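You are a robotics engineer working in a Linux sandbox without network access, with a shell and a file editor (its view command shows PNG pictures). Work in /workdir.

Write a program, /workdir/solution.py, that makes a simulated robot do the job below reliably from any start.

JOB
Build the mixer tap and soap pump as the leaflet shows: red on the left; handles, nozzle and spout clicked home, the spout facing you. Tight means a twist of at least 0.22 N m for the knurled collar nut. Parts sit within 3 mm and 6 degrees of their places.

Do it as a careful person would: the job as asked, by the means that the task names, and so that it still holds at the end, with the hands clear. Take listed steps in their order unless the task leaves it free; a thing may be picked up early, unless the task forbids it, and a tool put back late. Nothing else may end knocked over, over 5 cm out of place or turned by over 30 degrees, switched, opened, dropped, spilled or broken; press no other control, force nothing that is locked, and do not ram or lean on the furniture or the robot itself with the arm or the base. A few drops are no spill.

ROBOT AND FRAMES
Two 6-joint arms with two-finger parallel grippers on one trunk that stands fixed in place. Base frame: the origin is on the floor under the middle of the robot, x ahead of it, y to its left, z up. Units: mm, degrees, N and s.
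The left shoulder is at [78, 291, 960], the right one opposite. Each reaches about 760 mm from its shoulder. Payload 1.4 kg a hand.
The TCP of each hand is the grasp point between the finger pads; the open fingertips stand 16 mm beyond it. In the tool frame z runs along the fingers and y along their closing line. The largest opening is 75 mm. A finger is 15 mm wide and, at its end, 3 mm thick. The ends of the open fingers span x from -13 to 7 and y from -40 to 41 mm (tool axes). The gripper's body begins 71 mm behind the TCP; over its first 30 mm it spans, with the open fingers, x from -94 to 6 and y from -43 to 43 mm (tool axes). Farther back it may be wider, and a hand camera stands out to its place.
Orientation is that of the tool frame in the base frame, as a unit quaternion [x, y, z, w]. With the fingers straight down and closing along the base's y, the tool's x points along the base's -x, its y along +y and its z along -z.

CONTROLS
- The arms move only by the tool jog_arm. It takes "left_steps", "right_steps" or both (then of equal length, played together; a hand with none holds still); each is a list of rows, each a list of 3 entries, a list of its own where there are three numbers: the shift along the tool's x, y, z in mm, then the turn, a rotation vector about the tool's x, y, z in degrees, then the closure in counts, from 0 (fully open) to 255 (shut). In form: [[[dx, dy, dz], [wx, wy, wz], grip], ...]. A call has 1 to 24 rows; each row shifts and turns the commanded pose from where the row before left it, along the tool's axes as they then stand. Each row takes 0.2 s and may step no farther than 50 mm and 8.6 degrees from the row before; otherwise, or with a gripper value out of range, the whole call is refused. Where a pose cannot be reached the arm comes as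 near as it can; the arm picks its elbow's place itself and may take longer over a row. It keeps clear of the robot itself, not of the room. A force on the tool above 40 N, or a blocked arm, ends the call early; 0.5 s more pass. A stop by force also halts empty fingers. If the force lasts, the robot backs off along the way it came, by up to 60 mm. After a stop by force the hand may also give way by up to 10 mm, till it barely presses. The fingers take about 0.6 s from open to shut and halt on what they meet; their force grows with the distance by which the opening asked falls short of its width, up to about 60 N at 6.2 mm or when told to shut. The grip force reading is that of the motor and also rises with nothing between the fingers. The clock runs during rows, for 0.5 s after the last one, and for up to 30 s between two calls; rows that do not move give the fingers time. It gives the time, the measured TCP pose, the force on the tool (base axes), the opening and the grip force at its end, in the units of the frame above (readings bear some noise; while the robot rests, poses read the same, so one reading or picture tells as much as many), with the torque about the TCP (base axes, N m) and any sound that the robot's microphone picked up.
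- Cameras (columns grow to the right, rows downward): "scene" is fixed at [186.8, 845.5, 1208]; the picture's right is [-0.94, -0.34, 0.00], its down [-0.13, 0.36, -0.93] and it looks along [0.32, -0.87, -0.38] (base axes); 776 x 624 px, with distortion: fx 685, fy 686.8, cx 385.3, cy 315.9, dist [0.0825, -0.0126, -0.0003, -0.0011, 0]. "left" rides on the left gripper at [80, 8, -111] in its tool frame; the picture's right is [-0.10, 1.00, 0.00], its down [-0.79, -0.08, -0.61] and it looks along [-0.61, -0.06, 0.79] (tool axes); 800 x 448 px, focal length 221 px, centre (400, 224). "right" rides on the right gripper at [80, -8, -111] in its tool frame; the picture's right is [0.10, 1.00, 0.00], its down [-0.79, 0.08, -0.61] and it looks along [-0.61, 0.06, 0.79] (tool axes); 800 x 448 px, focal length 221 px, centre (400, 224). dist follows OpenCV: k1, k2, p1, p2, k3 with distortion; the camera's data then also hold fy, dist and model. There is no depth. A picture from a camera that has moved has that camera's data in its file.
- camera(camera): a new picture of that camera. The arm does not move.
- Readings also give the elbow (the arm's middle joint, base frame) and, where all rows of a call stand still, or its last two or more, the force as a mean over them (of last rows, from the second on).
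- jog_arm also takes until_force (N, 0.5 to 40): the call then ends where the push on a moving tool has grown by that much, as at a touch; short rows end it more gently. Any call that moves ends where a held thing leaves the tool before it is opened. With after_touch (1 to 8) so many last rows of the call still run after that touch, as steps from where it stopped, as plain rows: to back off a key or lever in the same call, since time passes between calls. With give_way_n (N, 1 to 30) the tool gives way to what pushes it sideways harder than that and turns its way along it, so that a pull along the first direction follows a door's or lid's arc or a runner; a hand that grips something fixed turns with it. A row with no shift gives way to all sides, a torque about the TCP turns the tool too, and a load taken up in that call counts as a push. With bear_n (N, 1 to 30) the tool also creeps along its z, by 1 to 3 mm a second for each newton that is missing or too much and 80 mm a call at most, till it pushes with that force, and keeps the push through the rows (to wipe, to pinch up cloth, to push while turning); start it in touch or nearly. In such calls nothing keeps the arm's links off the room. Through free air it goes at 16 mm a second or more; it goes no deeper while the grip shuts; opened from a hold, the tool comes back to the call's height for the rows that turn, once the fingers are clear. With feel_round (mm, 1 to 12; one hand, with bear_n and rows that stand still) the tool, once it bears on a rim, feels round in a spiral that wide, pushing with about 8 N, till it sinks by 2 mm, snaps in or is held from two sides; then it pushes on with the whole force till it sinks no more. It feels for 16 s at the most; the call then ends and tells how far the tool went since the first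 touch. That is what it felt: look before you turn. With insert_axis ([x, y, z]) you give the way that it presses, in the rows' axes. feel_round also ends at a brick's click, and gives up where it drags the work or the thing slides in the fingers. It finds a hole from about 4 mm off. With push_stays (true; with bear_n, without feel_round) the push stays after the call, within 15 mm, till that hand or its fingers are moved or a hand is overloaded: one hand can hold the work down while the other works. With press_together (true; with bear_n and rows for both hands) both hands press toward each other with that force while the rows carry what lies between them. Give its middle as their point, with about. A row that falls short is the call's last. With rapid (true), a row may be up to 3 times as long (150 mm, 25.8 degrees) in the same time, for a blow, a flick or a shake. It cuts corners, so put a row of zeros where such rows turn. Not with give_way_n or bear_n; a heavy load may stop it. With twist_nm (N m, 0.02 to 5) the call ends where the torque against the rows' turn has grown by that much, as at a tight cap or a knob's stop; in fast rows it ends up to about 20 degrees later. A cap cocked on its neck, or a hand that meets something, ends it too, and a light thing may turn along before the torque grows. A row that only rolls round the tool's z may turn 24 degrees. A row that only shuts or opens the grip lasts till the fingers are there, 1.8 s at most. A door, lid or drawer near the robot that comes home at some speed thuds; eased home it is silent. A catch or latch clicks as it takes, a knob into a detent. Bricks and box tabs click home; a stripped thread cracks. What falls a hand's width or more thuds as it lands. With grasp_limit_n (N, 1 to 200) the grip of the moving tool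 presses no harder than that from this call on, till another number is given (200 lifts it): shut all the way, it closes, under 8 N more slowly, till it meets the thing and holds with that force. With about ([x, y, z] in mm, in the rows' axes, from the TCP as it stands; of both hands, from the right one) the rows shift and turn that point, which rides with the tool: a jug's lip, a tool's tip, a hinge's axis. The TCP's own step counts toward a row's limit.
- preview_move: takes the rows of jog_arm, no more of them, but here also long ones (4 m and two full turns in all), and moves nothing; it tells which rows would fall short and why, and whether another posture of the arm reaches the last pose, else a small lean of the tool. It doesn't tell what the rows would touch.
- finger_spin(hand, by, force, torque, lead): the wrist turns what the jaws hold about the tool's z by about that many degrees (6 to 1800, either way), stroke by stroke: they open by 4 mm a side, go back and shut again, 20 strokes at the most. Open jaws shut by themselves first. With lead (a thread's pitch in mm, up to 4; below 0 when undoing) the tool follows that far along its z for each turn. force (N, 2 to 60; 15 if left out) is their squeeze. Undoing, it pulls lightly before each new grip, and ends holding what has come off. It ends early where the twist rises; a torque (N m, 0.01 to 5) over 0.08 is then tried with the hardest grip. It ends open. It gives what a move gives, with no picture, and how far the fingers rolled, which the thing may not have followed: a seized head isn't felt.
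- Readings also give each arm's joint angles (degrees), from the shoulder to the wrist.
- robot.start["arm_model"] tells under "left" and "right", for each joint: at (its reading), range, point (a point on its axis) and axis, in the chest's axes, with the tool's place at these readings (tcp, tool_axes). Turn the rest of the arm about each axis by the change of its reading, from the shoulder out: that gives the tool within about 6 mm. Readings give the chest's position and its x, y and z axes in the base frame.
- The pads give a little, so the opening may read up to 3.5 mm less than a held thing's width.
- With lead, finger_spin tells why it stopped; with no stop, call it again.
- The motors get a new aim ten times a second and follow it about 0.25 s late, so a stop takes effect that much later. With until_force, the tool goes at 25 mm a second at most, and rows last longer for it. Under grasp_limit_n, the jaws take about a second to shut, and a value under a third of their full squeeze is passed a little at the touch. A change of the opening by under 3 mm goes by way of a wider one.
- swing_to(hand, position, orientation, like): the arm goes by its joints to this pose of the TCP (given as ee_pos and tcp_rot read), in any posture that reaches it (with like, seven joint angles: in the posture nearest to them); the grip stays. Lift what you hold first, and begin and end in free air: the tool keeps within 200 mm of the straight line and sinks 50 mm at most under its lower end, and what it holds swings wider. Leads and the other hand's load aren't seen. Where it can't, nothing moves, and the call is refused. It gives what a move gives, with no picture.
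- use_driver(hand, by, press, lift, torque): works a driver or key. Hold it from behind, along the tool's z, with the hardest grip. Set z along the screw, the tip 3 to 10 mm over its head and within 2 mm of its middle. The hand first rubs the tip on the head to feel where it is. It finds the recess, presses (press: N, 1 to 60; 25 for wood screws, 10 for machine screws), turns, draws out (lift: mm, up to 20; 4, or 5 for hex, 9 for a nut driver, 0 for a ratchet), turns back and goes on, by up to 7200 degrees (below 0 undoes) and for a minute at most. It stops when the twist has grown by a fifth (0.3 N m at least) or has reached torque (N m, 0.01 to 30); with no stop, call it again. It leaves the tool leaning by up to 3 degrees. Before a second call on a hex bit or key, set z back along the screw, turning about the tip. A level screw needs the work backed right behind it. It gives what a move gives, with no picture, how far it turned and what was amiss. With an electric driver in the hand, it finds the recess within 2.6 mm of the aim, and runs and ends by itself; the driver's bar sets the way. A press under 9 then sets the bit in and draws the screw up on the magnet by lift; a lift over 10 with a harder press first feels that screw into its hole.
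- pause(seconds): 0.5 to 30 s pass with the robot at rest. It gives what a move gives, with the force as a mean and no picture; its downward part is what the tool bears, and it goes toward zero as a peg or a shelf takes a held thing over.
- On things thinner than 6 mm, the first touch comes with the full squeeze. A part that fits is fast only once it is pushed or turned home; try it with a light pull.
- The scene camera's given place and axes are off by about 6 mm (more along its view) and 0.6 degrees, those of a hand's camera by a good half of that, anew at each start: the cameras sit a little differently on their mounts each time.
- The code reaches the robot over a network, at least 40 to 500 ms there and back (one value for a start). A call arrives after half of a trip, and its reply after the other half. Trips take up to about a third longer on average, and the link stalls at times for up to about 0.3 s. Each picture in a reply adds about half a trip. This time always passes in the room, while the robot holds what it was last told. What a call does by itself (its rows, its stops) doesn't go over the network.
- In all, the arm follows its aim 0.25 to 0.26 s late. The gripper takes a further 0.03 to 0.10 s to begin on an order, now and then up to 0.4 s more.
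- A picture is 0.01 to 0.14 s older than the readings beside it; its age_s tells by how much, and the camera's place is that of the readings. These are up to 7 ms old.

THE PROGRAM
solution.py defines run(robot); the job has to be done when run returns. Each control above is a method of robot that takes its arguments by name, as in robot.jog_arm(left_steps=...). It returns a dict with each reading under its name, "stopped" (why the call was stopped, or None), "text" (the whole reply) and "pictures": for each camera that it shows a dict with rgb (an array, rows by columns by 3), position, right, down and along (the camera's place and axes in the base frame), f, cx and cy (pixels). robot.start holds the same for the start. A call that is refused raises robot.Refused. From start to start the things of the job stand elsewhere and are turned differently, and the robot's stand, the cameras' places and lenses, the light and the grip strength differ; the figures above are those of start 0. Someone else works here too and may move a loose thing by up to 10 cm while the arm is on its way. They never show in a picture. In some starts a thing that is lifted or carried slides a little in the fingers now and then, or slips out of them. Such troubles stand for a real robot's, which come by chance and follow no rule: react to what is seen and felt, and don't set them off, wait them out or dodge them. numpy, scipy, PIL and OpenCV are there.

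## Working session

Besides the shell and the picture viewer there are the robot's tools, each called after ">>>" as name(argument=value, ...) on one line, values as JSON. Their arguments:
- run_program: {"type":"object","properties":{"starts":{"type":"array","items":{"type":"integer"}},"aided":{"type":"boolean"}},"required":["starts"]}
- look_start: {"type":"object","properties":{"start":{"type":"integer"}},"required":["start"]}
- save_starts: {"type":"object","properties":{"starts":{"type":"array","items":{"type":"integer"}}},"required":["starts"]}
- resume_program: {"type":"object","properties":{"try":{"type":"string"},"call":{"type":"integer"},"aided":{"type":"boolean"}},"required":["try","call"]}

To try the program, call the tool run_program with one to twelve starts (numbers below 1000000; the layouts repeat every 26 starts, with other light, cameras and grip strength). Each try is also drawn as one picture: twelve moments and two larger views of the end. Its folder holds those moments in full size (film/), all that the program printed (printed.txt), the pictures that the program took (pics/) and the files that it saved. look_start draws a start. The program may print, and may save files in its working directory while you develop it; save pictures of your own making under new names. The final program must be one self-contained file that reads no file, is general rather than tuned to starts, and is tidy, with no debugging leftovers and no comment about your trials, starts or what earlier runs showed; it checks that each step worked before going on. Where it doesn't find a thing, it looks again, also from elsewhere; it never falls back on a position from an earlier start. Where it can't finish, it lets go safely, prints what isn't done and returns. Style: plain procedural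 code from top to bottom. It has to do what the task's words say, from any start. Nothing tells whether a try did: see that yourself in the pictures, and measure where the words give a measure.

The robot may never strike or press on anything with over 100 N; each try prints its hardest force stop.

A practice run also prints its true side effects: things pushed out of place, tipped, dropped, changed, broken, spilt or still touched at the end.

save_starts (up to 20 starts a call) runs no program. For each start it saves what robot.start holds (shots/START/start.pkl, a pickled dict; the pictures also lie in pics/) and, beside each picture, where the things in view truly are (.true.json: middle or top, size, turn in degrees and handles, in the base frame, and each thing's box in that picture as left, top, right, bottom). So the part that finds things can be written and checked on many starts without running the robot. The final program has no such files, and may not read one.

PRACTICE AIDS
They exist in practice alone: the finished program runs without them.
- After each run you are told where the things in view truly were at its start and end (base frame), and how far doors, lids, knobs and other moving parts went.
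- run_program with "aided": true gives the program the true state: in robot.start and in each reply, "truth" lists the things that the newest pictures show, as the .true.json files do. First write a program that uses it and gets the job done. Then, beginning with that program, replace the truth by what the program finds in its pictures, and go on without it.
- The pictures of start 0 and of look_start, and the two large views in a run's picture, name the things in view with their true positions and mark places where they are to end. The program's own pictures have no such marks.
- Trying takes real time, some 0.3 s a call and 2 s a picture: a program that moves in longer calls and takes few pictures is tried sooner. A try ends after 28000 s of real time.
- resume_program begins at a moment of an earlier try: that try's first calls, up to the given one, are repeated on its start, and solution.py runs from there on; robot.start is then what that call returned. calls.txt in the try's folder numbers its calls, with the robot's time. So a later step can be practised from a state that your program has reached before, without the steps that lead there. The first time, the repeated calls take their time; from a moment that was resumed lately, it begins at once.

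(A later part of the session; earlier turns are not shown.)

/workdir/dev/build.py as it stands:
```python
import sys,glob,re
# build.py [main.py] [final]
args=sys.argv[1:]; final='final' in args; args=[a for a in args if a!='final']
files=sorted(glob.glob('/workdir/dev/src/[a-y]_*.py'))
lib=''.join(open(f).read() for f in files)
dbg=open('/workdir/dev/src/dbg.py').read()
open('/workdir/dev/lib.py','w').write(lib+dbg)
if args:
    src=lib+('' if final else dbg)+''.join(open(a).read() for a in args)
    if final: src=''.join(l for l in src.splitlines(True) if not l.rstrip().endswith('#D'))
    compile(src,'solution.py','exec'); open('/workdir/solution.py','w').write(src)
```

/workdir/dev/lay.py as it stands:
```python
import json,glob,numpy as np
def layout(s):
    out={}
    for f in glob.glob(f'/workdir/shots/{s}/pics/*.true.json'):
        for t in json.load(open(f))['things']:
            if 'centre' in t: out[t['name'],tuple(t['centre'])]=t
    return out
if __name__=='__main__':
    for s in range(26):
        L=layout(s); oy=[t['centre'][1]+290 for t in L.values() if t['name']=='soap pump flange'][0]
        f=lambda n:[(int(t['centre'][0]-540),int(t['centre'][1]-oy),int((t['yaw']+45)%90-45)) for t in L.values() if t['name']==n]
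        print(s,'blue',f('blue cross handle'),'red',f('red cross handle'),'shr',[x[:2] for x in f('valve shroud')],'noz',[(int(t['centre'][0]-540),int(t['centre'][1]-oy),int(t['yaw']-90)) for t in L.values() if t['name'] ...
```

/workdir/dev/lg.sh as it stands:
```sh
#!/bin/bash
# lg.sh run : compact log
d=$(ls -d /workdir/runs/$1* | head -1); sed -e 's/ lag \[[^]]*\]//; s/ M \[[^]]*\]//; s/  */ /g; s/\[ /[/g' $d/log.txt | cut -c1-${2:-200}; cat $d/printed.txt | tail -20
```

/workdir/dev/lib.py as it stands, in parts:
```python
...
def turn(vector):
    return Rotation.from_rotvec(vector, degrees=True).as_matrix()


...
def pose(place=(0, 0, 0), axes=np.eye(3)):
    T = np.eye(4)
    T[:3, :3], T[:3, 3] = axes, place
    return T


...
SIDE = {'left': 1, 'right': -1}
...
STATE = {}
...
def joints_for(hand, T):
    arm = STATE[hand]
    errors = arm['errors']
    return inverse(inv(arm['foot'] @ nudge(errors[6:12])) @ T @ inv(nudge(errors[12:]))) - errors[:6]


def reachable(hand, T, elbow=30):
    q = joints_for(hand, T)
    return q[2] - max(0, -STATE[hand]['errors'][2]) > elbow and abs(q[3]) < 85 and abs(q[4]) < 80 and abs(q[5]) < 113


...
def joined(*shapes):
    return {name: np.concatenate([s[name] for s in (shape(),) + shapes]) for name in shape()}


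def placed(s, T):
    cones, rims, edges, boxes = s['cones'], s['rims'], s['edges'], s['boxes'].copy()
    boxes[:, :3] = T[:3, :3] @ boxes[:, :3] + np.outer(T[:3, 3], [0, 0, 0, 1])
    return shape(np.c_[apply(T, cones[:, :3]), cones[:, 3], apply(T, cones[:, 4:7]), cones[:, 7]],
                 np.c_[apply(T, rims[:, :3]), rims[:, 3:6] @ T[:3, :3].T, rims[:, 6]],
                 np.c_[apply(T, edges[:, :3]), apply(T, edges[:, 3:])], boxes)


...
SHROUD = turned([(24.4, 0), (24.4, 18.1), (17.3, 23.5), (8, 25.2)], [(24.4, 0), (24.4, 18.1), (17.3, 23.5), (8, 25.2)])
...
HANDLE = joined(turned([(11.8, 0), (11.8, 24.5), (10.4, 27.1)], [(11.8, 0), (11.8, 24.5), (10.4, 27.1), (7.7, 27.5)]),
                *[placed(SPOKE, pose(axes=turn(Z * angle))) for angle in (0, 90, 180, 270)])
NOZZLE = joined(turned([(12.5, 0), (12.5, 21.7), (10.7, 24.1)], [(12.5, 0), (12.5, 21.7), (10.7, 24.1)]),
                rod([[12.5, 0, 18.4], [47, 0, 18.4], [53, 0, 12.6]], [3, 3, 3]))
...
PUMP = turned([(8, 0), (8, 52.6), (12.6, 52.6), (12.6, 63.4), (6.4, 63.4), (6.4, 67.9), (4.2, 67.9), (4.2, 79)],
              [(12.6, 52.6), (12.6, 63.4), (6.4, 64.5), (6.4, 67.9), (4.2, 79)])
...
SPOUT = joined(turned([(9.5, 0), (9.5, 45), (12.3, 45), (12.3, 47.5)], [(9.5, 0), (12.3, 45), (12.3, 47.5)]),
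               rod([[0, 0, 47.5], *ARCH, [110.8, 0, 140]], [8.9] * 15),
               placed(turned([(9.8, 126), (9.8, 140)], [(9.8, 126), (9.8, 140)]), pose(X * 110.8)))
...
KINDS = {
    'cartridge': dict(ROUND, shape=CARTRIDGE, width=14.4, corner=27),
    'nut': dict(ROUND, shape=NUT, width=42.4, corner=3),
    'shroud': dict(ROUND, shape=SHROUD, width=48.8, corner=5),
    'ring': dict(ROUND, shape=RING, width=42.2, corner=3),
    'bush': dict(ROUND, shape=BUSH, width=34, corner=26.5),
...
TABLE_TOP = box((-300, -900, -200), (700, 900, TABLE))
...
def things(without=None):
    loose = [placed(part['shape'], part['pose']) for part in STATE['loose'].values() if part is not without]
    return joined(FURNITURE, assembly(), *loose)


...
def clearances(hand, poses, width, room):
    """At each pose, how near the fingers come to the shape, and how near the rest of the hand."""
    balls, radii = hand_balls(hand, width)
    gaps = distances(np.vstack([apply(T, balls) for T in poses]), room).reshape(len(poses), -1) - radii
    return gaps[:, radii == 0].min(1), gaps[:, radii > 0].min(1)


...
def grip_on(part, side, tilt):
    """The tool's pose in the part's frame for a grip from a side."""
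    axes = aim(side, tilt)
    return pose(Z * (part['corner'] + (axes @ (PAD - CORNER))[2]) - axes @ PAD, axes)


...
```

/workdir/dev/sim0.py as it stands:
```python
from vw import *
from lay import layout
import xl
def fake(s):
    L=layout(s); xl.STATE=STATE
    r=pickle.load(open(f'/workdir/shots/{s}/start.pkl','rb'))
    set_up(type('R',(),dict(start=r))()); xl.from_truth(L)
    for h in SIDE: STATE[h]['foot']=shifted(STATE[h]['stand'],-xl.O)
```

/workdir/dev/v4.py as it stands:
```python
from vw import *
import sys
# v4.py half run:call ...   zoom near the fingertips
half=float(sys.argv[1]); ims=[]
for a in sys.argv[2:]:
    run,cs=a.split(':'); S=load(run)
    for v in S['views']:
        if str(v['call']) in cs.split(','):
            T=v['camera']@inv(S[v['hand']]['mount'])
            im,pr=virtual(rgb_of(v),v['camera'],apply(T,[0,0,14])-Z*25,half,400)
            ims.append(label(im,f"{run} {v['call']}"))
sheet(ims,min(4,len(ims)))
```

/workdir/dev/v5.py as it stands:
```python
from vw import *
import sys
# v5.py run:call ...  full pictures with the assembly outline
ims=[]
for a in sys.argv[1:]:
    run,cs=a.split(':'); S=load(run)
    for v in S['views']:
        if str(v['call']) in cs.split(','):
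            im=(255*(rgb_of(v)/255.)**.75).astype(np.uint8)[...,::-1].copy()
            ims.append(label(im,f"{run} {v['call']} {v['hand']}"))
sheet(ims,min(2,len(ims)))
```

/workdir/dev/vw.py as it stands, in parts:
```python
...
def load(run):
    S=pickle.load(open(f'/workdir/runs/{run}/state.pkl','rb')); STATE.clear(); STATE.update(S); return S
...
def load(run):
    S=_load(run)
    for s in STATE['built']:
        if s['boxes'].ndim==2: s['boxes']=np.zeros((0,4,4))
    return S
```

```bash
cd /workdir/dev; python3 build.py; cp xlib.py /tmp/x; (echo "from lib import *"; cat xlib.py) > xl.py; cat > p1.py <<'E'
from sim0 import *
for s in (0,11):
    fake(s)
    STATE['built']+= [placed(HANDLE,pose((0,y,76))) for y in (75,-75)]+[placed(SHROUD,pose((0,y,50))) for y in (75,-75)]+[placed(NOZZLE,pose((0,-170,30),turn(Z*180)))]
    for k in list(STATE['loose']):
        if k not in('rack',): del STATE['loose'][k]
    print(s,{h:STATE[h]['foot'][:3,3] for h in SIDE})
    for hand in SIDE:
      for corner in (60,75,90,105,120):
        part=dict(KINDS['spout'],corner=corner)
        out=[]
        for side in range(-180,180,10):
            for tilt in (30,35,40,45,50,55,60,65,70,75):
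                g=grip_on(part,side,tilt)
                f,r=clearances(hand,[g],36,SPOUT)
                if f[0]<0 or r[0]<3: continue
                Ts=[pose((0,0,z),turn(Z*180))@g for z in (33,100)]
                if not all(reachable(hand,T,30) for T in Ts): continue
                f2,r2=clearances(hand,Ts,36,things())
                if f2.min()<1 or r2.min()<4: continue
                out.append((side,tilt,int(r[0]),int(min(f2.min(),r2.min()))))
        print(hand,corner,out)
E
python3 p1.py
```

```text
0 {'left': array([-479.9,  285.1,  165.1]), 'right': array([-479.9, -314.9,  165.1])}
left 60 [(90, 60, 12, 22), (90, 65, 22, 20), (90, 70, 32, 17), (90, 75, 41, 12), (100, 60, 10, 18), (100, 65, 20, 15), (100, 70, 30, 12), (100, 75, 40, 7), (110, 60, 7, 15), (110, 65, 17, 12), (110, 70, 27, 9), (110, 75, 37, 5), (120, 60, 3, 14), (120, 65, 11, 12), (120, 70, 20, 8), (120, 75, 29, 5), (130, 65, 7, 10), (130, 70, 14, 8), (130, 75, 20, 5), (140, 70, 5, 9), (140, 75, 10, 8)]
left 75 [(90, 60, 12, 31), (90, 65, 22, 28), (90, 70, 32, 27), (90, 75, 41, 25), (100, 60, 6, 30), (100, 65, 16, 28), (100, 70, 27, 25), (100, 75, 37, 21), (110, 65, 9, 26), (110, 70, 19, 23), (110, 75, 29, 20), (120, 70, 11, 22), (120, 75, 20, 19), (130, 75, 10, 18)]
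left 90 [(90, 60, 14, 36), (90, 65, 23, 30), (90, 70, 32, 26), (90, 75, 41, 23), (100, 60, 7, 37), (100, 65, 16, 31), (100, 70, 25, 27), (100, 75, 34, 25), (110, 65, 8, 39), (110, 70, 16, 36), (110, 75, 25, 33), (120, 70, 7, 36), (120, 75, 15, 33), (130, 75, 4, 32)]
left 105 [(90, 60, 20, 44), (90, 65, 27, 35), (90, 70, 34, 28), (90, 75, 42, 22), (100, 60, 15, 45), (100, 65, 21, 37), (100, 70, 27, 29), (100, 75, 35, 23), (110, 65, 14, 44), (110, 70, 19, 38), (110, 75, 26, 32), (120, 70, 11, 50), (120, 75, 17, 44), (130, 75, 6, 47)]
left 120 [(90, 65, 34, 43), (90, 70, 40, 34), (90, 75, 47, 25), (100, 65, 27, 44), (100, 70, 33, 35), (100, 75, 39, 26), (110, 65, 19, 52), (110, 70, 24, 43), (110, 75, 30, 35), (120, 70, 15, 54), (120, 75, 20, 46)]
right 60 [(-140, 70, 5, 9), (-140, 75, 10, 8), (-130, 65, 7, 10), (-130, 70, 14, 8), (-130, 75, 20, 5), (-120, 60, 3, 14), (-120, 65, 11, 12), (-120, 70, 20, 8), (-120, 75, 29, 5), (-110, 60, 7, 15), (-110, 65, 17, 8), (-100, 60, 10, 16), (-90, 60, 12, 15), (-80, 75, 42, 5)]
right 75 [(-130, 75, 10, 18), (-120, 70, 11, 22), (-120, 75, 20, 16), (-110, 65, 9, 21), (-110, 70, 19, 10), (-100, 60, 6, 30), (-100, 65, 16, 17), (-100, 70, 27, 5), (-90, 60, 12, 30), (-90, 65, 22, 16)]
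right 90 [(-130, 75, 4, 32), (-120, 70, 7, 33), (-120, 75, 15, 24), (-110, 65, 8, 36), (-110, 70, 16, 23), (-110, 75, 25, 13), (-100, 60, 7, 37), (-100, 65, 16, 31), (-100, 70, 25, 19), (-100, 75, 34, 7), (-90, 60, 14, 36), (-90, 65, 23, 30), (-90, 70, 32, 17), (-90, 75, 41, 4)]
right 105 [(-130, 75, 6, 47), (-120, 70, 11, 45), (-120, 75, 17, 35), (-110, 65, 14, 44), (-110, 70, 19, 37), (-110, 75, 26, 26), (-100, 60, 15, 45), (-100, 65, 21, 37), (-100, 70, 27, 29), (-100, 75, 35, 20), (-90, 65, 27, 35), (-90, 70, 34, 28), (-90, 75, 42, 19)]
right 120 [(-120, 70, 15, 54), (-120, 75, 20, 46), (-110, 65, 19, 52), (-110, 70, 24, 43), (-110, 75, 30, 35), (-100, 65, 27, 44), (-100, 70, 33, 35), (-100, 75, 39, 26), (-90, 65, 34, 43), (-90, 70, 40, 34), (-90, 75, 47, 25)]
11 {'left': array([-479.9,  384.9,  165. ]), 'right': array([-479.9, -215.1,  165. ])}
left 60 [(80, 75, 42, 7), (90, 65, 22, 20), (90, 70, 32, 17), (90, 75, 41, 12), (100, 60, 10, 18), (100, 65, 20, 15), (100, 70, 30, 12), (100, 75, 40, 7), (110, 60, 7, 15), (110, 65, 17, 12), (110, 70, 27, 9), (110, 75, 37, 5), (120, 60, 3, 14), (120, 65, 11, 12), (120, 70, 20, 8), (120, 75, 29, 5), (130, 65, 7, 10), (130, 70, 14, 8), (130, 75, 20, 5), (140, 70, 5, 9), (140, 75, 10, 8)]
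left 75 [(90, 65, 22, 28), (90, 70, 32, 27), (90, 75, 41, 25), (100, 60, 6, 30), (100, 65, 16, 28), (100, 70, 27, 25), (100, 75, 37, 21), (110, 65, 9, 26), (110, 70, 19, 23), (110, 75, 29, 20), (120, 70, 11, 22), (120, 75, 20, 19), (130, 75, 10, 18)]
left 90 [(90, 65, 23, 30), (90, 70, 32, 26), (90, 75, 41, 23), (100, 60, 7, 37), (100, 65, 16, 31), (100, 70, 25, 27), (100, 75, 34, 25), (110, 65, 8, 39), (110, 70, 16, 36), (110, 75, 25, 33), (120, 70, 7, 36), (120, 75, 15, 33), (130, 75, 4, 32)]
left 105 [(90, 70, 34, 28), (90, 75, 42, 22), (100, 60, 15, 45), (100, 65, 21, 37), (100, 70, 27, 29), (100, 75, 35, 23), (110, 65, 14, 44), (110, 70, 19, 38), (110, 75, 26, 32), (120, 70, 11, 50), (120, 75, 17, 44), (130, 75, 6, 47)]
left 120 [(90, 70, 40, 34), (90, 75, 47, 25), (100, 65, 27, 44), (100, 70, 33, 35), (100, 75, 39, 26), (110, 65, 19, 52), (110, 70, 24, 43), (110, 75, 30, 35), (120, 70, 15, 54), (120, 75, 20, 46)]
right 60 [(-140, 70, 5, 9), (-140, 75, 10, 8), (-130, 65, 7, 10), (-130, 70, 14, 8), (-130, 75, 20, 5), (-120, 60, 3, 14), (-120, 65, 11, 12), (-120, 70, 20, 8), (-120, 75, 29, 5), (-110, 60, 7, 15), (-110, 65, 17, 8), (-100, 60, 10, 16), (-90, 60, 12, 15), (140, 70, 5, 9), (140, 75, 10, 8)]
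right 75 [(-130, 75, 10, 18), (-120, 70, 11, 22), (-120, 75, 20, 16), (-110, 65, 9, 21), (-110, 70, 19, 10), (-100, 60, 6, 30), (-100, 65, 16, 17), (-100, 70, 27, 5), (-90, 60, 12, 30), (-90, 65, 22, 16)]
right 90 [(-130, 75, 4, 32), (-120, 70, 7, 33), (-120, 75, 15, 24), (-110, 65, 8, 36), (-110, 70, 16, 23), (-110, 75, 25, 13), (-100, 60, 7, 37), (-100, 65, 16, 31), (-100, 70, 25, 19), (-100, 75, 34, 7), (-90, 60, 14, 36), (-90, 65, 23, 30), (-90, 70, 32, 17), (-90, 75, 41, 4)]
right 105 [(-130, 75, 6, 47), (-120, 70, 11, 45), (-120, 75, 17, 35), (-110, 65, 14, 44), (-110, 70, 19, 37), (-110, 75, 26, 26), (-100, 60, 15, 45), (-100, 65, 21, 37), (-100, 70, 27, 29), (-100, 75, 35, 20), (-90, 60, 20, 44), (-90, 65, 27, 35), (-90, 70, 34, 28), (-90, 75, 42, 19)]
right 120 [(-120, 70, 15, 54), (-120, 75, 20, 46), (-110, 65, 19, 52), (-110, 70, 24, 43), (-110, 75, 30, 35), (-100, 65, 27, 44), (-100, 70, 33, 35), (-100, 75, 39, 26), (-90, 65, 34, 43), (-90, 70, 40, 34), (-90, 75, 47, 25)]
```

```bash
cd /workdir/dev; python3 v5.py 021_start10:226,228,234 021_start13:228; ls ../runs/021_start10 ../runs/021_start10/film; tail -20 ../runs/021_start10/calls.txt
```

```text
../runs/021_start10:
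calls.txt
film
film.png
log.txt
mark_bush.pkl
mark_bush_done.pkl
mark_calibrated.pkl
mark_flange.pkl
mark_flange_done.pkl
mark_pump.pkl
mark_pump_done.pkl
mark_ring.pkl
mark_ring_done.pkl
mark_spout.pkl
mark_spout_in.pkl
pics
printed.txt
solution.py
state.pkl

../runs/021_start10/film:
00_0s.png
01_28s.png
02_46s.png
03_76s.png
04_102s.png
05_130s.png
06_154s.png
07_194s.png
08_246s.png
09_306s.png
10_362s.png
11_434s.png
215 399.1 s jog_arm
216 400.3 s jog_arm
217 401.6 s jog_arm
218 403.0 s jog_arm
219 404.5 s jog_arm
220 406.7 s jog_arm
221 406.9 s camera
222 407.2 s camera
223 410.8 s jog_arm
224 414.4 s jog_arm
225 418.7 s jog_arm
226 418.9 s camera
227 421.3 s jog_arm
228 421.6 s camera
229 425.1 s jog_arm
230 427.2 s jog_arm
231 430.2 s jog_arm
232 431.5 s jog_arm
233 433.1 s jog_arm
234 433.3 s camera
```

View /workdir/pics/a.png

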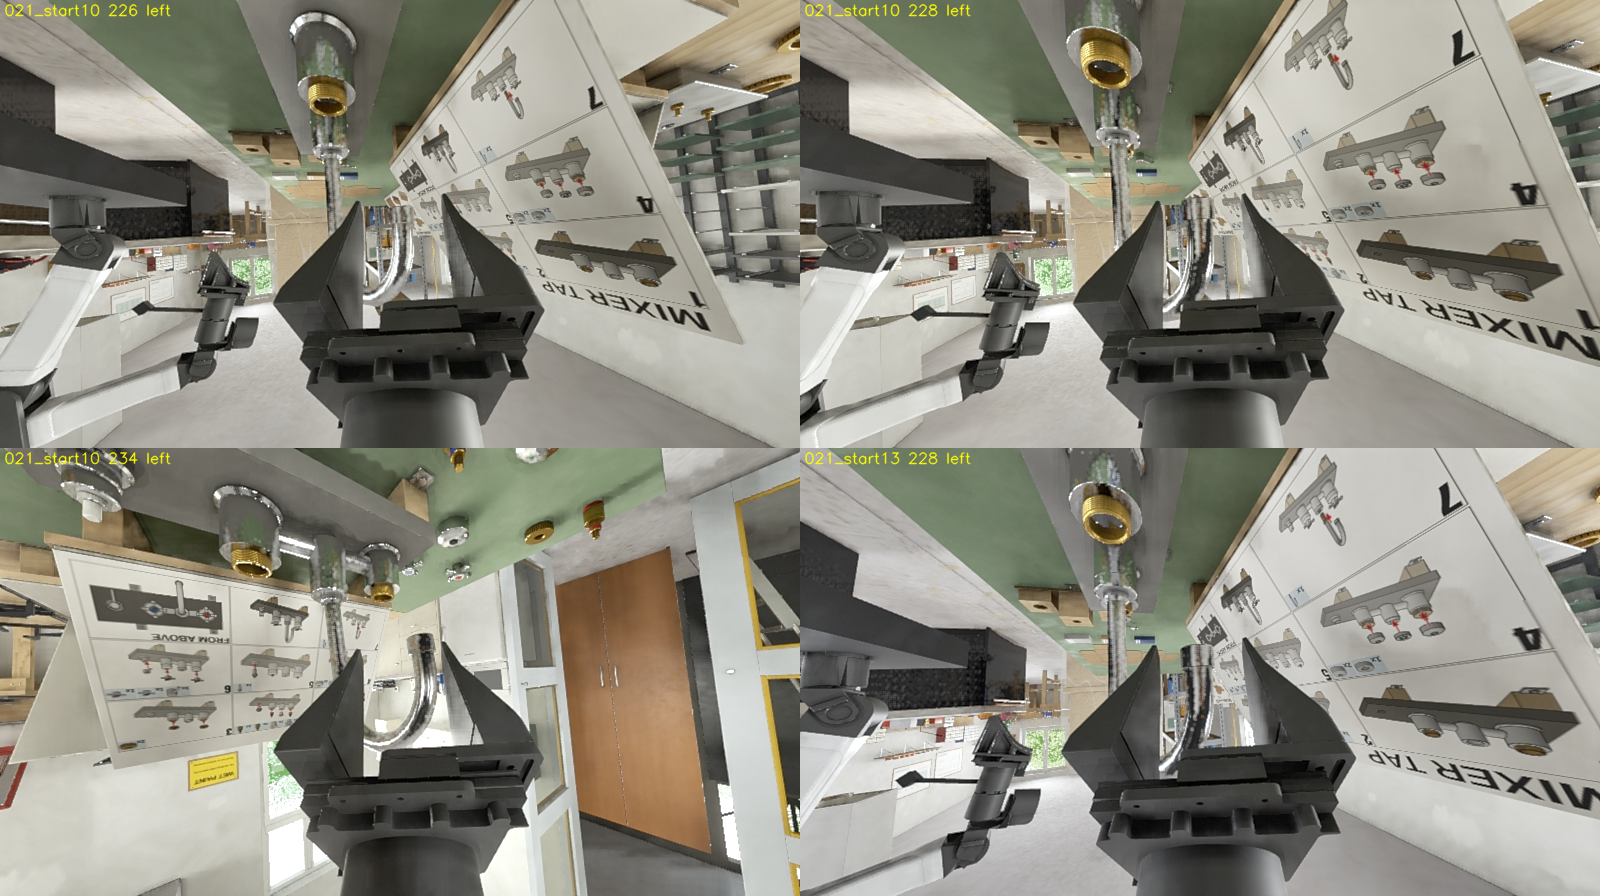

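```bash
cd /workdir/dev; cat > p2.py <<'E'
from sim0 import *
for s in (0,11):
    fake(s)
    for k in list(STATE['loose']):
        if k not in('rack',): del STATE['loose'][k]
    STATE['built']+= [placed(NOZZLE,pose((0,-170,30),turn(Z*180))),placed(PUMP,pose((0,-170,-30.6)))]
    hand='right'
    for corner,side,tilt in [(90,0,45),(90,-100,60),(90,-100,62),(90,-100,65),(75,-100,62),(75,-90,60),(75,-90,56),(60,-110,60),(105,-100,58),(105,-110,62)]:
        part=dict(KINDS['spout'],corner=corner); g=grip_on(part,side,tilt); out=[]
        for h in range(-90,121,10):
            Ts=[pose((-26,-290,z),turn(Z*(h-side)))@g for z in (-59,5)]
            if not all(reachable(hand,T,30) for T in Ts): continue
            f2,r2=clearances(hand,Ts,36,joined(things(),TABLE_TOP))
            q=joints_for(hand,Ts[0])
            out.append((h,int(min(f2.min(),r2.min())),int(q[3]),int(q[4])))
        print(s,corner,side,tilt,[x[0].round() for x in clearances(hand,[g],36,SPOUT)],out)
        print('    at tap',[joints_for(hand,pose((0,0,z),turn(Z*180))@g).round() for z in (33,100)])
E
python3 p2.py; python3 - <<'E'
import pickle
r=pickle.load(open('/workdir/shots/0/start.pkl','rb'))
print([ (j['range']) for j in r['arm_model']['right']['joints']] if 'joints' in r['arm_model']['right'] else r['arm_model']['right'])
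E
```

```text
0 90 0 45 [np.float64(9.0), np.float64(14.0)] [(-80, 17, 65, -44), (-70, 25, 50, -44), (-60, 41, 35, -43), (-50, 45, 22, -39), (-40, 46, 11, -34), (-30, 46, 3, -27), (-20, 46, -3, -20), (-10, 46, -7, -11), (0, 46, -8, -2), (10, 46, -8, 6), (20, 46, -5, 14), (30, 46, -1, 23), (40, 46, 5, 30), (50, 45, 15, 36), (60, 44, 27, 41), (70, 44, 40, 43), (80, 44, 55, 44), (90, 44, 71, 44)]
    at tap [array([ 29.,  75.,  14., 132.,  20., 159.]), array([ 29.,  70.,  14., 137.,  20., 159.])]
0 90 -100 60 [np.float64(7.0), np.float64(7.0)] [(-70, 19, 51, -59), (-60, 37, 26, -58), (-50, 39, 4, -54), (-40, 43, -11, -46), (-30, 46, -23, -37), (-20, 41, -32, -27), (-10, 41, -36, -15), (0, 41, -39, -3), (10, 41, -38, 8), (20, 44, -35, 20), (30, 46, -29, 31), (40, 46, -19, 41), (50, 46, -6, 49), (60, 45, 12, 56), (70, 44, 35, 59), (80, 43, 60, 59)]
    at tap [array([22., 41., 74., 23., 47., 39.]), array([22., 40., 60., 37., 47., 39.])]
0 90 -100 62 [np.float64(9.0), np.float64(11.0)] [(-70, 15, 51, -61), (-60, 35, 25, -60), (-50, 36, 1, -55), (-40, 41, -15, -48), (-30, 43, -27, -39), (-20, 38, -36, -28), (-10, 35, -41, -16), (0, 35, -43, -3), (10, 36, -43, 8), (20, 41, -39, 21), (30, 46, -33, 32), (40, 46, -23, 42), (50, 46, -9, 51), (60, 45, 9, 58), (70, 44, 34, 61), (80, 43, 61, 61)]
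    at tap [array([21., 41., 76., 19., 49., 38.]), array([21., 39., 64., 33., 49., 38.])]
0 90 -100 65 [np.float64(9.0), np.float64(16.0)] [(-70, 10, 52, -64), (-60, 30, 22, -63), (-50, 33, -2, -58), (-40, 38, -21, -50), (-30, 39, -34, -41), (-20, 30, -42, -29), (-10, 27, -48, -17), (0, 27, -50, -4), (10, 28, -49, 9), (20, 37, -46, 22), (30, 46, -40, 34), (40, 46, -30, 44), (50, 45, -15, 54), (60, 45, 5, 60), (70, 44, 33, 64), (80, 43, 63, 64)]
    at tap [array([21., 40., 80., 12., 51., 35.]), array([21., 37., 69., 26., 51., 35.])]
0 75 -100 62 [np.float64(9.0), np.float64(10.0)] [(-70, 7, 49, -61), (-60, 22, 22, -60), (-50, 27, 0, -55), (-40, 31, -18, -48), (-30, 31, -31, -39), (-20, 24, -39, -28), (-10, 20, -45, -16), (0, 20, -47, -3), (10, 21, -46, 8), (20, 31, -43, 21), (30, 31, -37, 32), (40, 31, -27, 42), (50, 31, -12, 51), (60, 31, 7, 58), (70, 31, 32, 61), (80, 31, 59, 61)]
    at tap [array([21., 42., 78., 16., 49., 38.]), array([21., 39., 67., 29., 49., 38.])]
0 75 -90 60 [np.float64(9.0), np.float64(12.0)] [(-80, -7, 73, -58), (-70, 10, 48, -59), (-60, 26, 23, -58), (-50, 30, 1, -54), (-40, 31, -15, -46), (-30, 31, -27, -37), (-20, 29, -35, -27), (-10, 26, -40, -15), (0, 26, -42, -3), (10, 27, -42, 8), (20, 31, -39, 20), (30, 31, -32, 31), (40, 31, -23, 41), (50, 31, -9, 49), (60, 31, 9, 56), (70, 31, 32, 59), (80, 31, 57, 59)]
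    at tap [array([21., 50., 59., 39., 54., 53.]), array([21., 51., 42., 55., 54., 53.])]
0 75 -90 56 [np.float64(7.0), np.float64(4.0)] [(-80, 3, 69, -55), (-70, 16, 47, -55), (-60, 31, 26, -54), (-50, 31, 7, -50), (-40, 31, -8, -43), (-30, 31, -19, -35), (-20, 31, -27, -25), (-10, 31, -32, -14), (0, 31, -34, -3), (10, 31, -33, 7), (20, 31, -30, 18), (30, 31, -24, 29), (40, 31, -15, 38), (50, 31, -2, 46), (60, 31, 13, 52), (70, 31, 34, 55), (80, 31, 55, 55)]
    at tap [array([22., 52., 54., 46., 50., 55.]), array([22., 56., 31., 64., 50., 55.])]
0 60 -110 60 [np.float64(9.0), np.float64(8.0)] [(-80, -20, 71, -58), (-70, 6, 46, -59), (-60, 16, 21, -58), (-50, 16, 0, -54), (-40, 16, -18, -46), (-30, 16, -30, -37), (-20, 15, -39, -27), (-10, 11, -44, -15), (0, 11, -46, -3), (10, 12, -46, 8), (20, 16, -42, 20), (30, 16, -36, 31), (40, 16, -26, 41), (50, 16, -12, 49), (60, 16, 6, 56), (70, 16, 30, 59), (80, 16, 55, 59)]
    at tap [array([24., 38., 88.,  4., 39., 28.]), array([24., 34., 79., 17., 39., 28.])]
0 105 -100 58 [np.float64(0.0), np.float64(13.0)] [(-70, 21, 53, -57), (-60, 38, 30, -56), (-50, 52, 10, -52), (-40, 55, -5, -45), (-30, 59, -16, -36), (-20, 54, -24, -26), (-10, 56, -28, -15), (0, 57, -30, -3), (10, 54, -30, 8), (20, 56, -27, 19), (30, 61, -21, 30), (40, 59, -12, 40), (50, 58, 0, 48), (60, 57, 17, 54), (70, 57, 38, 57), (80, 56, 61, 57)]
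    at tap [array([22., 42., 68., 29., 46., 40.]), array([22., 42., 52., 45., 46., 40.])]
0 105 -110 62 [np.float64(-1.0), np.float64(11.0)] [(-70, 20, 54, -61), (-60, 37, 27, -60), (-50, 47, 4, -55), (-40, 51, -12, -48), (-30, 51, -24, -39), (-20, 47, -32, -28), (-10, 49, -37, -16), (0, 49, -39, -3), (10, 47, -39, 8), (20, 49, -35, 21), (30, 57, -29, 32), (40, 59, -20, 42), (50, 58, -6, 51), (60, 57, 12, 58), (70, 57, 37, 61), (80, 56, 64, 61)]
    at tap [array([23., 34., 85.,  8., 40., 27.]), array([23., 32., 73., 22., 40., 27.])]
11 90 0 45 [np.float64(9.0), np.float64(14.0)] [(-90, 17, 62, -44), (-80, 17, 47, -44), (-70, 25, 32, -42), (-60, 41, 20, -38), (-50, 45, 9, -32), (-40, 46, 1, -25), (-30, 46, -3, -17), (-20, 46, -7, -9), (-10, 46, -8, 0), (0, 46, -7, 8), (10, 46, -4, 16), (20, 46, 0, 24), (30, 46, 8, 31), (40, 46, 18, 37), (50, 45, 31, 41), (60, 44, 45, 44), (70, 44, 60, 44)]
    at tap [array([ 20.,  75.,  14., 135.,  14., 165.]), array([ 20.,  69.,  14., 140.,  14., 165.])]
11 90 -100 60 [np.float64(7.0), np.float64(7.0)] [(-90, 7, 70, -59), (-80, 7, 45, -59), (-70, 19, 20, -57), (-60, 37, 0, -52), (-50, 39, -14, -44), (-40, 43, -25, -35), (-30, 46, -33, -24), (-20, 41, -37, -12), (-10, 41, -38, 0), (0, 41, -37, 11), (10, 41, -33, 23), (20, 44, -26, 33), (30, 46, -16, 43), (40, 46, -1, 51), (50, 46, 18, 57), (60, 45, 42, 59), (70, 44, 67, 59)]
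    at tap [array([10., 37., 79., 33., 54., 53.]), array([10., 36., 66., 47., 54., 53.])]
11 90 -100 62 [np.float64(9.0), np.float64(11.0)] [(-90, 1, 72, -60), (-80, 1, 45, -61), (-70, 15, 19, -59), (-60, 35, -2, -54), (-50, 36, -18, -46), (-40, 41, -29, -36), (-30, 43, -37, -25), (-20, 38, -41, -13), (-10, 35, -43, 0), (0, 35, -41, 11), (10, 36, -37, 23), (20, 41, -31, 35), (30, 46, -20, 45), (40, 46, -4, 53), (50, 46, 15, 59), (60, 45, 41, 61), (70, 44, 68, 61)]
    at tap [array([10., 37., 81., 30., 56., 52.]), array([10., 35., 69., 44., 56., 52.])]
11 90 -100 65 [np.float64(9.0), np.float64(16.0)] [(-80, -6, 45, -64), (-70, 10, 16, -62), (-60, 30, -7, -56), (-50, 33, -24, -48), (-40, 38, -36, -38), (-30, 39, -43, -26), (-20, 30, -48, -13), (-10, 27, -49, 0), (0, 27, -48, 12), (10, 28, -44, 25), (20, 37, -37, 36), (30, 46, -26, 47), (40, 46, -10, 55), (50, 45, 12, 62), (60, 45, 41, 64), (70, 44, 71, 63)]
    at tap [array([ 9., 36., 84., 25., 59., 51.]), array([ 9., 34., 73., 39., 59., 51.])]
11 75 -100 62 [np.float64(9.0), np.float64(10.0)] [(-90, -13, 69, -60), (-80, -13, 42, -61), (-70, 7, 16, -59), (-60, 22, -5, -54), (-50, 27, -21, -46), (-40, 31, -33, -36), (-30, 31, -40, -25), (-20, 24, -45, -13), (-10, 20, -46, 0), (0, 20, -45, 11), (10, 21, -41, 23), (20, 31, -34, 35), (30, 31, -23, 45), (40, 31, -7, 53), (50, 31, 13, 59), (60, 31, 39, 61), (70, 31, 66, 61)]
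    at tap [array([10., 38., 83., 27., 56., 52.]), array([10., 35., 72., 41., 56., 52.])]
11 75 -90 60 [np.float64(9.0), np.float64(12.0)] [(-90, -7, 68, -59), (-80, -7, 42, -59), (-70, 10, 18, -57), (-60, 26, -2, -52), (-50, 30, -18, -44), (-40, 31, -29, -35), (-30, 31, -36, -24), (-20, 29, -40, -12), (-10, 26, -42, 0), (0, 26, -41, 11), (10, 27, -37, 23), (20, 31, -30, 33), (30, 31, -19, 43), (40, 31, -4, 51), (50, 31, 15, 57), (60, 31, 39, 59), (70, 31, 64, 59)]
    at tap [array([10., 48., 62., 54., 59., 71.]), array([10., 48., 46., 70., 59., 71.])]
11 75 -90 56 [np.float64(7.0), np.float64(4.0)] [(-90, 3, 64, -55), (-80, 3, 42, -55), (-70, 16, 21, -53), (-60, 31, 3, -48), (-50, 31, -10, -41), (-40, 31, -21, -32), (-30, 31, -28, -22), (-20, 31, -32, -12), (-10, 31, -33, 0), (0, 31, -32, 10), (10, 31, -28, 21), (20, 31, -22, 31), (30, 31, -12, 40), (40, 31, 1, 47), (50, 31, 19, 53), (60, 31, 40, 55), (70, 31, 62, 55)]
    at tap [array([11., 48., 59., 57., 55., 71.]), array([11., 50., 40., 74., 55., 71.])]
11 60 -110 60 [np.float64(9.0), np.float64(8.0)] [(-90, -22, 65, -59), (-80, -20, 40, -59), (-70, 6, 15, -57), (-60, 16, -5, -52), (-50, 16, -21, -44), (-40, 16, -32, -35), (-30, 16, -40, -24), (-20, 15, -44, -12), (-10, 11, -46, 0), (0, 11, -44, 11), (10, 12, -40, 23), (20, 16, -33, 33), (30, 16, -22, 43), (40, 16, -7, 51), (50, 16, 12, 57), (60, 16, 37, 59), (70, 16, 62, 59)]
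    at tap [array([12., 33., 95., 10., 48., 39.]), array([12., 28., 86., 23., 48., 39.])]
11 105 -100 58 [np.float64(0.0), np.float64(13.0)] [(-90, 14, 71, -57), (-80, 12, 47, -57), (-70, 21, 25, -55), (-60, 38, 6, -50), (-50, 52, -7, -43), (-40, 55, -18, -34), (-30, 59, -25, -23), (-20, 54, -29, -12), (-10, 56, -30, 0), (0, 57, -29, 10), (10, 54, -25, 22), (20, 56, -19, 32), (30, 61, -9, 42), (40, 59, 4, 49), (50, 58, 22, 55), (60, 57, 44, 57), (70, 57, 68, 57)]
    at tap [array([11., 37., 74., 39., 52., 54.]), array([11., 37., 59., 54., 52., 54.])]
11 105 -110 62 [np.float64(-1.0), np.float64(11.0)] [(-80, 11, 47, -61), (-70, 20, 21, -59), (-60, 37, 0, -54), (-50, 47, -15, -46), (-40, 51, -26, -36), (-30, 51, -33, -25), (-20, 47, -37, -13), (-10, 49, -39, 0), (0, 49, -38, 11), (10, 47, -34, 23), (20, 49, -27, 35), (30, 57, -17, 45), (40, 59, -1, 53), (50, 58, 18, 59), (60, 57, 44, 61), (70, 57, 71, 61)]
    at tap [array([11., 29., 92., 15., 49., 38.]), array([11., 26., 80., 29., 49., 38.])]
{'at': [41.24, 11.62, 0.0, 83.53, 84.82, 89.76, 41.02], 'range': [[-148.0, 173.0], [-88.0, 118.0], [0.0, 0.0], [2.0, 175.0], [-88.0, 88.0], [2.0, 178.0], [-118.0, 118.0]], 'point': [[60.0, -300.0, -40.9], [75.0, -286.8, 0.0], [75.0, -286.8, 0.0], [115.0, -251.7, 258.6], [302.6, -87.3, 296.3], [332.3, -61.3, 222.4], [302.5, -87.2, 187.0]], 'axis': [[0.0, 0.0, 1.0], [-0.6592, 0.7519, 0.0], [0.0, 0.0, 0.0], [-0.6592, 0.7519, 0.0], [-0.6592, 0.7519, 0.0], [-0.7519, -0.6592, -0.0004], [-0.0024, 0.0034, -1.0]], 'slides': [False, False, False, False, False, False, False], 'tcp': [258.2, -86.9, 56.1], 'tool_axes': [[-1.0, -0.0039, 0.0024], [-0.0039, 1.0, 0.0034], [-0.0024, 0.0034, -1.0]]}
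```

```bash
cd /workdir/runs; for f in */log.txt; do if grep -qE "left the tool|thud|dropped" $f; then echo "== $f"; grep -B3 -E "left the tool|thud|dropped" $f | sed -e 's/ lag \[[^]]*\]//; s/ M \[[^]]*\]//; s/  */ /g; s/\[ /[/g' | cut -c1-170 | head -24; fi; done; ls
```

```text
== 009_start0/log.txt
 70 r 114.0 [-169.9 -291.9 -6.8] h-0 t11.9 F [-0.11, -0.22, 0.59] w 44.6 0.1 
 71 r 115.2 [-172.7 -292.1 -9.6] h-0 t11.9 F [0.5, -0.48, 0.42] w 44.6 0.1 
loc [0.34 -0.07 -0.01 0.28 -0.09 -0.43] 0.5870285296457395
 73 r 117.9 [-173.4 -291.9 -6.8] h0 t12.0 F [-0.48, -0.08, 4.23] w 27.6 9.5 {'grasp_limit_n': 7} stopped in row 3 (right hand): the held thing left the tool; the commande
== 010_start0/log.txt
 111 l 182.5 [-77.6 364.3 -18.5] h10 t34.6 F [-0.02, 0.1, -0.01] w 13.4 7.3 {'grasp_limit_n': 7} 
 112 l 183.5 [-77.6 364.5 -18.5] h10 t34.6 F [-0.07, -0.16, 0.01] w 12.6 21.4 {'grasp_limit_n': 25} 
 113 l 184.5 [-77.7 364.2 -18.5] h10 t34.6 F [-0.37, 0.11, -0.13] w 12.8 60.0 {'grasp_limit_n': 200} 
 114 l 186.4 [-76.8 365.2 15.7] h10 t34.5 F [-0.27, -0.48, -0.96] w 0.0 13.7 stopped in row 6 (left hand): the held thing left the tool; the commanded pose is now the mea
== 016_start0/log.txt
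 152 l 231.3 [-122. 187.3 -20. ] h-15 t35.2 F [-0.49, -0.33, 0.24] w 12.7 60.3 {'grasp_limit_n': 200} 
 TRUTH blue tap cartridge [-117. 186. -40.] tilt 0 yaw -74.0 [-65. -14.]
 153 l 232.7 [-122.9 188.3 12.7] h-15 t35.0 F [0.6, -0.8, -0.8] w 12.6 60.2 
 154 l 234.8 [-122.2 187.5 118.2] h-15 t35.2 F [0.3, -0.2, 0.2] w 0.2 12.1 stopped in row 5 (left hand): the held thing left the tool; the commanded pose is now the measu
 REL blue cartridge [-5.81 -38.54 -171.21] 90 stopped in row 5 (left hand): the held thing left the tool; the commanded pose is now the measured one
--
 284 l 408.9 [-139.4 308.7 91.9] h-0 t34.9 F [0.4, 0.3, -1.4] w 40.9 57.2 
 285 l 410.2 [-140.3 228.1 93.8] h-0 t35.0 F [-1.7, 0.1, -1.2] w 40.9 57.1 
 286 l 411.6 [-140.2 308.2 94.6] h0 t35.0 F [0.5, 0.9, -0.9] w 40.9 57.5 
 287 l 413.6 [-139.6 309.4 -25.3] h0 t35.5 F [0.3, 0.7, -0.1] w 0.1 45.1 stopped in row 5 (left hand): the held thing left the tool; the commanded pose is now the measure
 REL nut [-8.43 0.57 -32.67] 0 stopped in row 5 (left hand): the held thing left the tool; the commanded pose is now the measured one
== 017_start3/log.txt
 40 r 90.9 [-173.8 -291.8 10.9] h10 t30.0 F [-0.33, 0.29, 0.43] w 47.0 0.1 
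 locate [0.04 0.07 -0. -4.12 0.4 -1.17] 0.58
 42 r 93.7 [-170.6 -290.4 -9.1] h10 t30.3 F [-0.19, -0.29, 0.54] w 47.0 0.1 
 43 r 96.1 [-163.8 -290.2 -7.1] h10 t31.4 F [0.17, -0.09, 0.57] w 24.4 7.7 {'grasp_limit_n': 7} stopped in row 2 (right hand): the held thing left the tool; the commanded
== 018_start1/log.txt
 112 l 231.8 [-195. 277.8 9.6] h-7 t30.0 F [0.21, 0.52, 0.46] w 31.8 0.0 
 locate [-0.58 -0.37 1.64] 0.0 0.59
 114 l 234.9 [-195.4 277.9 -18.2] h-7 t29.9 F [0.36, -0.21, 0.67] w 31.8 0.1 
 115 l 237.2 [-194.7 276.6 -18.1] h-7 t30.3 F [0.02, 0.1, 0.2] w 13.2 5.3 {'grasp_limit_n': 7} stopped in row 2 (left hand): the held thing left the tool; the commanded p
== 020_start1/log.txt
 twist 15 -0.01
 TRUTH knurled collar nut [0. 75. 59.] tilt 0 yaw -141.0 [52. 66.]
 232 l 631.5 [-8.6 74.8 77.6] h34 t30.1 F [-1.9, 1.7, 0.3] w 55.2 0.0 
 233 l 638.7 [-5.7 107.8 72.4] h-84 t23.9 F [-1.01, 6.09, 2.08] w 11.9 0.1 {'grasp_limit_n': 15} stopped in row 20 (left hand): the held thing left the tool; the commande
--
 twist 15 0.14
 TRUTH knurled collar nut [0. 75. 59.] tilt 0 yaw -142.0 [52. 66.]
 240 l 674.5 [-4.8 68.2 75.5] h34 t29.3 F [-2.2, 2.5, 0.5] w 54.5 0.1 
 241 l 679.7 [-14.1 106.5 67.5] h-72 t23.1 F [-2.5, 2.7, 0.8] w 17.3 0.1 {'grasp_limit_n': 15} stopped in row 18 (left hand): the held thing left the tool; the commanded 
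--
 356 r 917.4 [3.7 -460.7 -40.5] h-22 t29.7 F [-0.3, 0.18, 0.46] w 24.8 6.2 {'grasp_limit_n': 7} 
 357 r 918.7 [3.7 -461. -40.5] h-22 t29.9 F [-0.6, 0.18, 1.29] w 24.1 23.5 {'grasp_limit_n': 25} 
 358 r 920.0 [3.7 -460.8 -40.7] h-22 t29.9 F [-0.47, 0.17, 0.58] w 23.8 51.1 {'grasp_limit_n': 200} 
 359 r 922.4 [4. -460.5 -6.2] h-22 t29.7 F [0.0, 0.3, -0.9] w 0.1 39.7 stopped in row 4 (right hand): the held thing left the tool; the commanded pose is now the measured
FAILED the nozzle was dropped
== 021_start12/log.txt
 130 r 242.0 [-186.9 -390.6 -19.5] h-27 t30.2 F [0.11, -0.05, 0.14] w 31.8 48.2 {'grasp_limit_n': 200} 
 131 r 243.6 [-187.6 -389.8 14.1] h-27 t30.2 F [-0.2, -0.3, -1.1] w 31.8 49.0 
 travel [-5.08 -2.01 128.39] height 100 0.0 [33.1 20.2]
 132 r 246.6 [-120.2 -253.2 113.4] h-11 t30.4 F [0.0, -0.7, -0.2] w 0.0 37.1 stopped in row 10 (right hand): the held thing left the tool; the commanded pose is now the m
FAILED the bush was dropped
== 021_start13/log.txt
 227 l 437.8 [53.2 103.4 170.5] h-70 t45.0 F [-2.0, 0.36, -0.77] w 55.4 0.0 
 229 l 441.6 [50.8 104.4 168.7] h-71 t44.7 F [-0.24, 0.53, 0.3] w 23.7 8.0 {'grasp_limit_n': 10} 
 TRUTH swivel spout [27. 47. 142.] tilt 0 yaw 150.0 [34. 250.]
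 230 l 443.2 [23.4 114.1 172. ] h-52 t45.8 F [-1.8, 0.4, 0.0] w 11.1 0.1 stopped in row 4 (left hand): the held thing left the tool; the commanded pose is now the measure
== 021_start8/log.txt
 130 r 273.0 [-20.1 -434.9 -39.3] h-18 t29.9 F [0.16, -0.19, -0.11] w 24.0 53.7 {'grasp_limit_n': 200} 
 131 r 274.7 [-22.2 -434.2 -7.7] h-18 t29.7 F [-0.4, -0.2, -0.3] w 24.0 54.4 
 travel [-155.87 -5.35 -16.14] height 220 7.0 [31.9 23.5]
 132 r 281.6 [-155.3 -3.5 185.2] h90 t29.7 F [-0.8, -0.8, -0.2] w 14.2 0.0 heard: thud
 133 r 282.7 [-155. -3.2 184.7] h90 t29.8 F [-0.3, 0.0, -2.2] w 0.0 39.3 stopped in row 1 (right hand): the held thing left the tool; the commanded pose is now the measur
FAILED the nozzle was dropped
002_start1
004_start0
005_start0
005_start3
005_start9
006_start1
006_start25
006_start9
007_start0
007_start9
008_start0
009_start0
010_start0
011_start0
012_start0
013_start0
014_start0
015_start0
016_start0
017_start1
017_start3
017_start9
018_start1
018_start9
019_start1
020_start1
021_start10
021_start11
021_start12
021_start13
021_start2
021_start4
021_start5
021_start6
021_start7
021_start8
```

```bash
cd /workdir/dev; ./lg.sh 021_start6 200 | awk '/STEP blue cart/,0'; echo =====;  ./lg.sh 021_start11 200 | awk '/STEP shroud/,0'; grep -h errors ../runs/021_start{6,11,5}/log.txt; python3 v4.py 70 021_start6:$(./lg.sh 021_start6 | awk '/STEP blue cart/,0' | grep -B1 locate | grep -E '^ [0-9]+ ' | awk '{printf "%d,", $1+1}')  021_start11:$(./lg.sh 021_start11 | awk '/STEP shroud/,0' | grep -B1 locate | grep -E '^ [0-9]+ ' | awk '{printf "%d,", $1+1}')
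```

```text
STEP blue cartridge
PLAN blue cartridge right True [0. -75. 39.] 53.99999999999997 29.99999999999997 35.0
 travel [-299.4 370.08 200.72] height -100 230.4 [247.5 246.9]
 55 l 102.0 [-298.6 370.5 201.2] h20 t15.0 F [0.13, -0.23, -0.01] w 74.9 0.1 
 travel [-106.6 183.93 55.35] height -100 32.1 [218.7 53.9]
 56 r 107.2 [-105.4 184.7 55.4] h54 t35.0 F [-1.52, -1.99, -0.17] w 31.9 0.0 
 locate [0.81 6.82 -0. ] -0.0 0.67
 58 r 108.6 [-110. 182.4 32. ] h54 t34.7 F [1.5, 1.9, -0.7] w 31.9 0.0 
 59 r 110.9 [-110.6 181.9 8.8] h54 t35.0 F [-0.72, -0.13, 0.12] w 31.9 0.1 
 locate [1.17 -0.91 -0.27] -0.0 0.62
 61 r 113.4 [-110.2 181.7 -19.3] h54 t34.8 F [-0.36, -0.04, 0.57] w 31.9 0.1 
 62 r 115.0 [-110.7 180.4 -22. ] h54 t34.6 F [-0.19, -0.25, 0.09] w 22.8 4.7 {'grasp_limit_n': 7} 
 63 r 116.2 [-110.8 180.1 -22.5] h54 t34.7 F [0.69, 0.86, 0.25] w 22.7 23.0 {'grasp_limit_n': 25} 
 64 r 117.3 [-111.1 180.5 -20.7] h54 t34.6 F [-0.37, -1.08, -0.43] w 22.4 49.0 {'grasp_limit_n': 200} 
FAILED no grip
no grip
=====
STEP shroud
PLAN shroud left False [-156. -25. -65.] -8.000000000000014 -50.00000000000001 30.00000000000003
 travel [-299.07 -303.22 191.43] height -100 3.7 [24.6 211.5]
 181 r 372.3 [-295.3 -306.9 192. ] h-19 t14.9 F [0.2, 0.4, -1.1] w 53.9 0.0 
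 travel [34.01 308.96 8.66] height -100 21.8 [256.2 38.3]
 182 l 376.0 [33.3 309.7 7.9] h-7 t10.3 F [-2.49, 0.24, 0.11] w 66.9 0.0 
 locate [-1.19 -0.29 -0. ] -0.0 0.44
 184 l 378.0 [-16.6 317.3 10.3] h-8 t29.8 F [1.6, -0.1, -0.5] w 66.9 0.0 
 185 l 380.3 [-16.5 316.8 -14.1] h-8 t30.0 F [0.12, -0.16, 0.81] w 66.9 0.0 
 locate [0.11 0.63 -0.04] -0.0 0.59
 187 l 382.5 [-15.1 317.9 -40.8] h-8 t29.8 F [-1.14, 0.0, 0.47] w 66.9 0.0 
 188 l 383.8 [-17.9 317. -42.7] h-8 t29.7 F [0.79, -0.05, -0.85] w 66.9 0.0 
 189 l 386.8 [-16.8 316.6 -42.2] h-8 t30.3 F [0.02, 0.03, 0.1] w 48.0 7.1 {'grasp_limit_n': 7} 
 190 l 387.9 [-16.7 316.8 -42.2] h-8 t30.3 F [0.12, 0.33, -0.01] w 47.8 21.2 {'grasp_limit_n': 25} 
 191 l 389.0 [-16.7 317. -42.2] h-8 t30.3 F [0.05, 0.13, -0.03] w 47.1 56.3 {'grasp_limit_n': 200} 
 192 l 390.6 [-18.4 315.8 -10.1] h-8 t29.9 F [0.3, -0.2, -0.4] w 47.1 56.8 
 travel [-160.34 -19.79 -17.12] height 60 7.0 [30.3 23.5]
 193 l 395.1 [-159.9 -21.2 -16.2] h-50 t30.2 F [-1.1, 1.2, -0.4] w 46.8 54.0 
 194 l 396.8 [-159.7 -20.5 -35.7] h-50 t30.2 F [0.28, -0.06, 0.38] w 46.8 53.6 
 195 l 398.4 [-159.3 -19.9 -38.8] h-50 t30.2 F [0.22, -0.06, -0.04] w 46.8 54.0 
 196 l 400.3 [-158.5 -20.8 -42. ] h-50 t30.4 F [-0.56, 0.3, 3.32] w 46.8 53.5 
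 197 l 401.4 [-158.6 -21. -41.7] h-50 t30.4 F [0.3, -0.2, 1.8] w 46.8 54.2 
 198 l 403.1 [-158.3 -20.7 -41.8] h-50 t30.4 F [0.06, -0.83, 0.45] w 60.7 0.0 
 199 l 405.0 [-159.1 -21.4 -12.9] h-50 t30.3 F [0.29, -0.22, -0.63] w 60.7 0.1 
PLAN shroud right True [0. -75. 53.] 30.33683514255081 19.99999999999997 30.000000000000004
 travel [-304.47 448.84 211.19] height -100 1.5 [15.6 257.4]
 200 l 410.1 [-306.1 446.5 212.6] h22 t15.6 F [-0.4, -0.4, -0.8] w 60.7 0.1 
 travel [-116.63 -4.18 8.66] height -100 5.7 [210.8 22.2]
 201 r 413.9 [-116.8 -2.5 6.7] h30 t10.3 F [0.01, -0.31, 0.16] w 67.0 0.1 
 locate [-8.59 -7.17 -0. ] 0.0 0.05
 203 r 415.8 [-168.3 -35.7 11.7] h30 t29.8 F [1.9, 1.0, -0.5] w 67.0 0.0 
 204 r 417.9 [-168.2 -36.3 -11.7] h31 t30.3 F [-0.28, 0.14, 0.66] w 67.0 0.0 
 locate [-0.21 -0.24 3.55] -0.0 0.02
 206 r 420.2 [-168.3 -36.8 -38.7] h30 t29.7 F [0.33, -0.16, 0.74] w 67.0 0.1 
 207 r 425.2 [-168.2 -36.9 -38.8] h30 t29.7 F [0.02, -0.03, -0.05] w 0.0 0.1 {'grasp_limit_n': 7} 
 208 r 426.3 [-168.2 -36.9 -38.8] h30 t29.7 F [0.13, 0.37, 0.02] w 0.0 0.1 {'grasp_limit_n': 25} 
 209 r 427.4 [-168.2 -36.9 -38.8] h30 t29.7 F [-0.07, 0.3, -0.14] w 0.0 0.1 {'grasp_limit_n': 200} 
FAILED no grip
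no grip
errors left [ -0.02   0.43   0.36   2.26   0.55   0.65   0.12  -0.64  -0.67  17.31 -13.95  13.64   0.05   0.08  -0.06   0.18   0.42  -1.15]
errors right [-0.07  0.65  0.45  3.16  0.13  2.28 -0.49 -0.56 -2.43  7.17 30.17 22.88 -0.08 -0.04 -0.03 -0.87 -0.08 -0.47]
errors left [-0.05  0.67  0.27  0.93 -0.36  2.42 -0.08 -0.68 -1.86 15.14 14.32  5.46  0.18  0.12 -0.04 -0.27  0.02 -0.4 ]
errors right [ 0.01  1.27 -0.36  3.77  0.82 -0.53 -0.11  0.07  0.26 19.19 11.07 28.73  0.08 -0.06  0.05 -3.11 -0.42  2.11]
errors left [-0.07  0.66  0.53  0.63  1.01  2.18  0.12 -0.82 -2.55 13.39 10.51  4.87  0.07 -0.05 -0.06  0.2   0.17 -0.95]
errors right [-0.03  0.43  0.86  1.19 -0.4   1.49 -0.26 -0.84 -1.25  8.08 29.87 14.41 -0.06 -0.03  0.05 -0.43 -0.61 -0.62]
```

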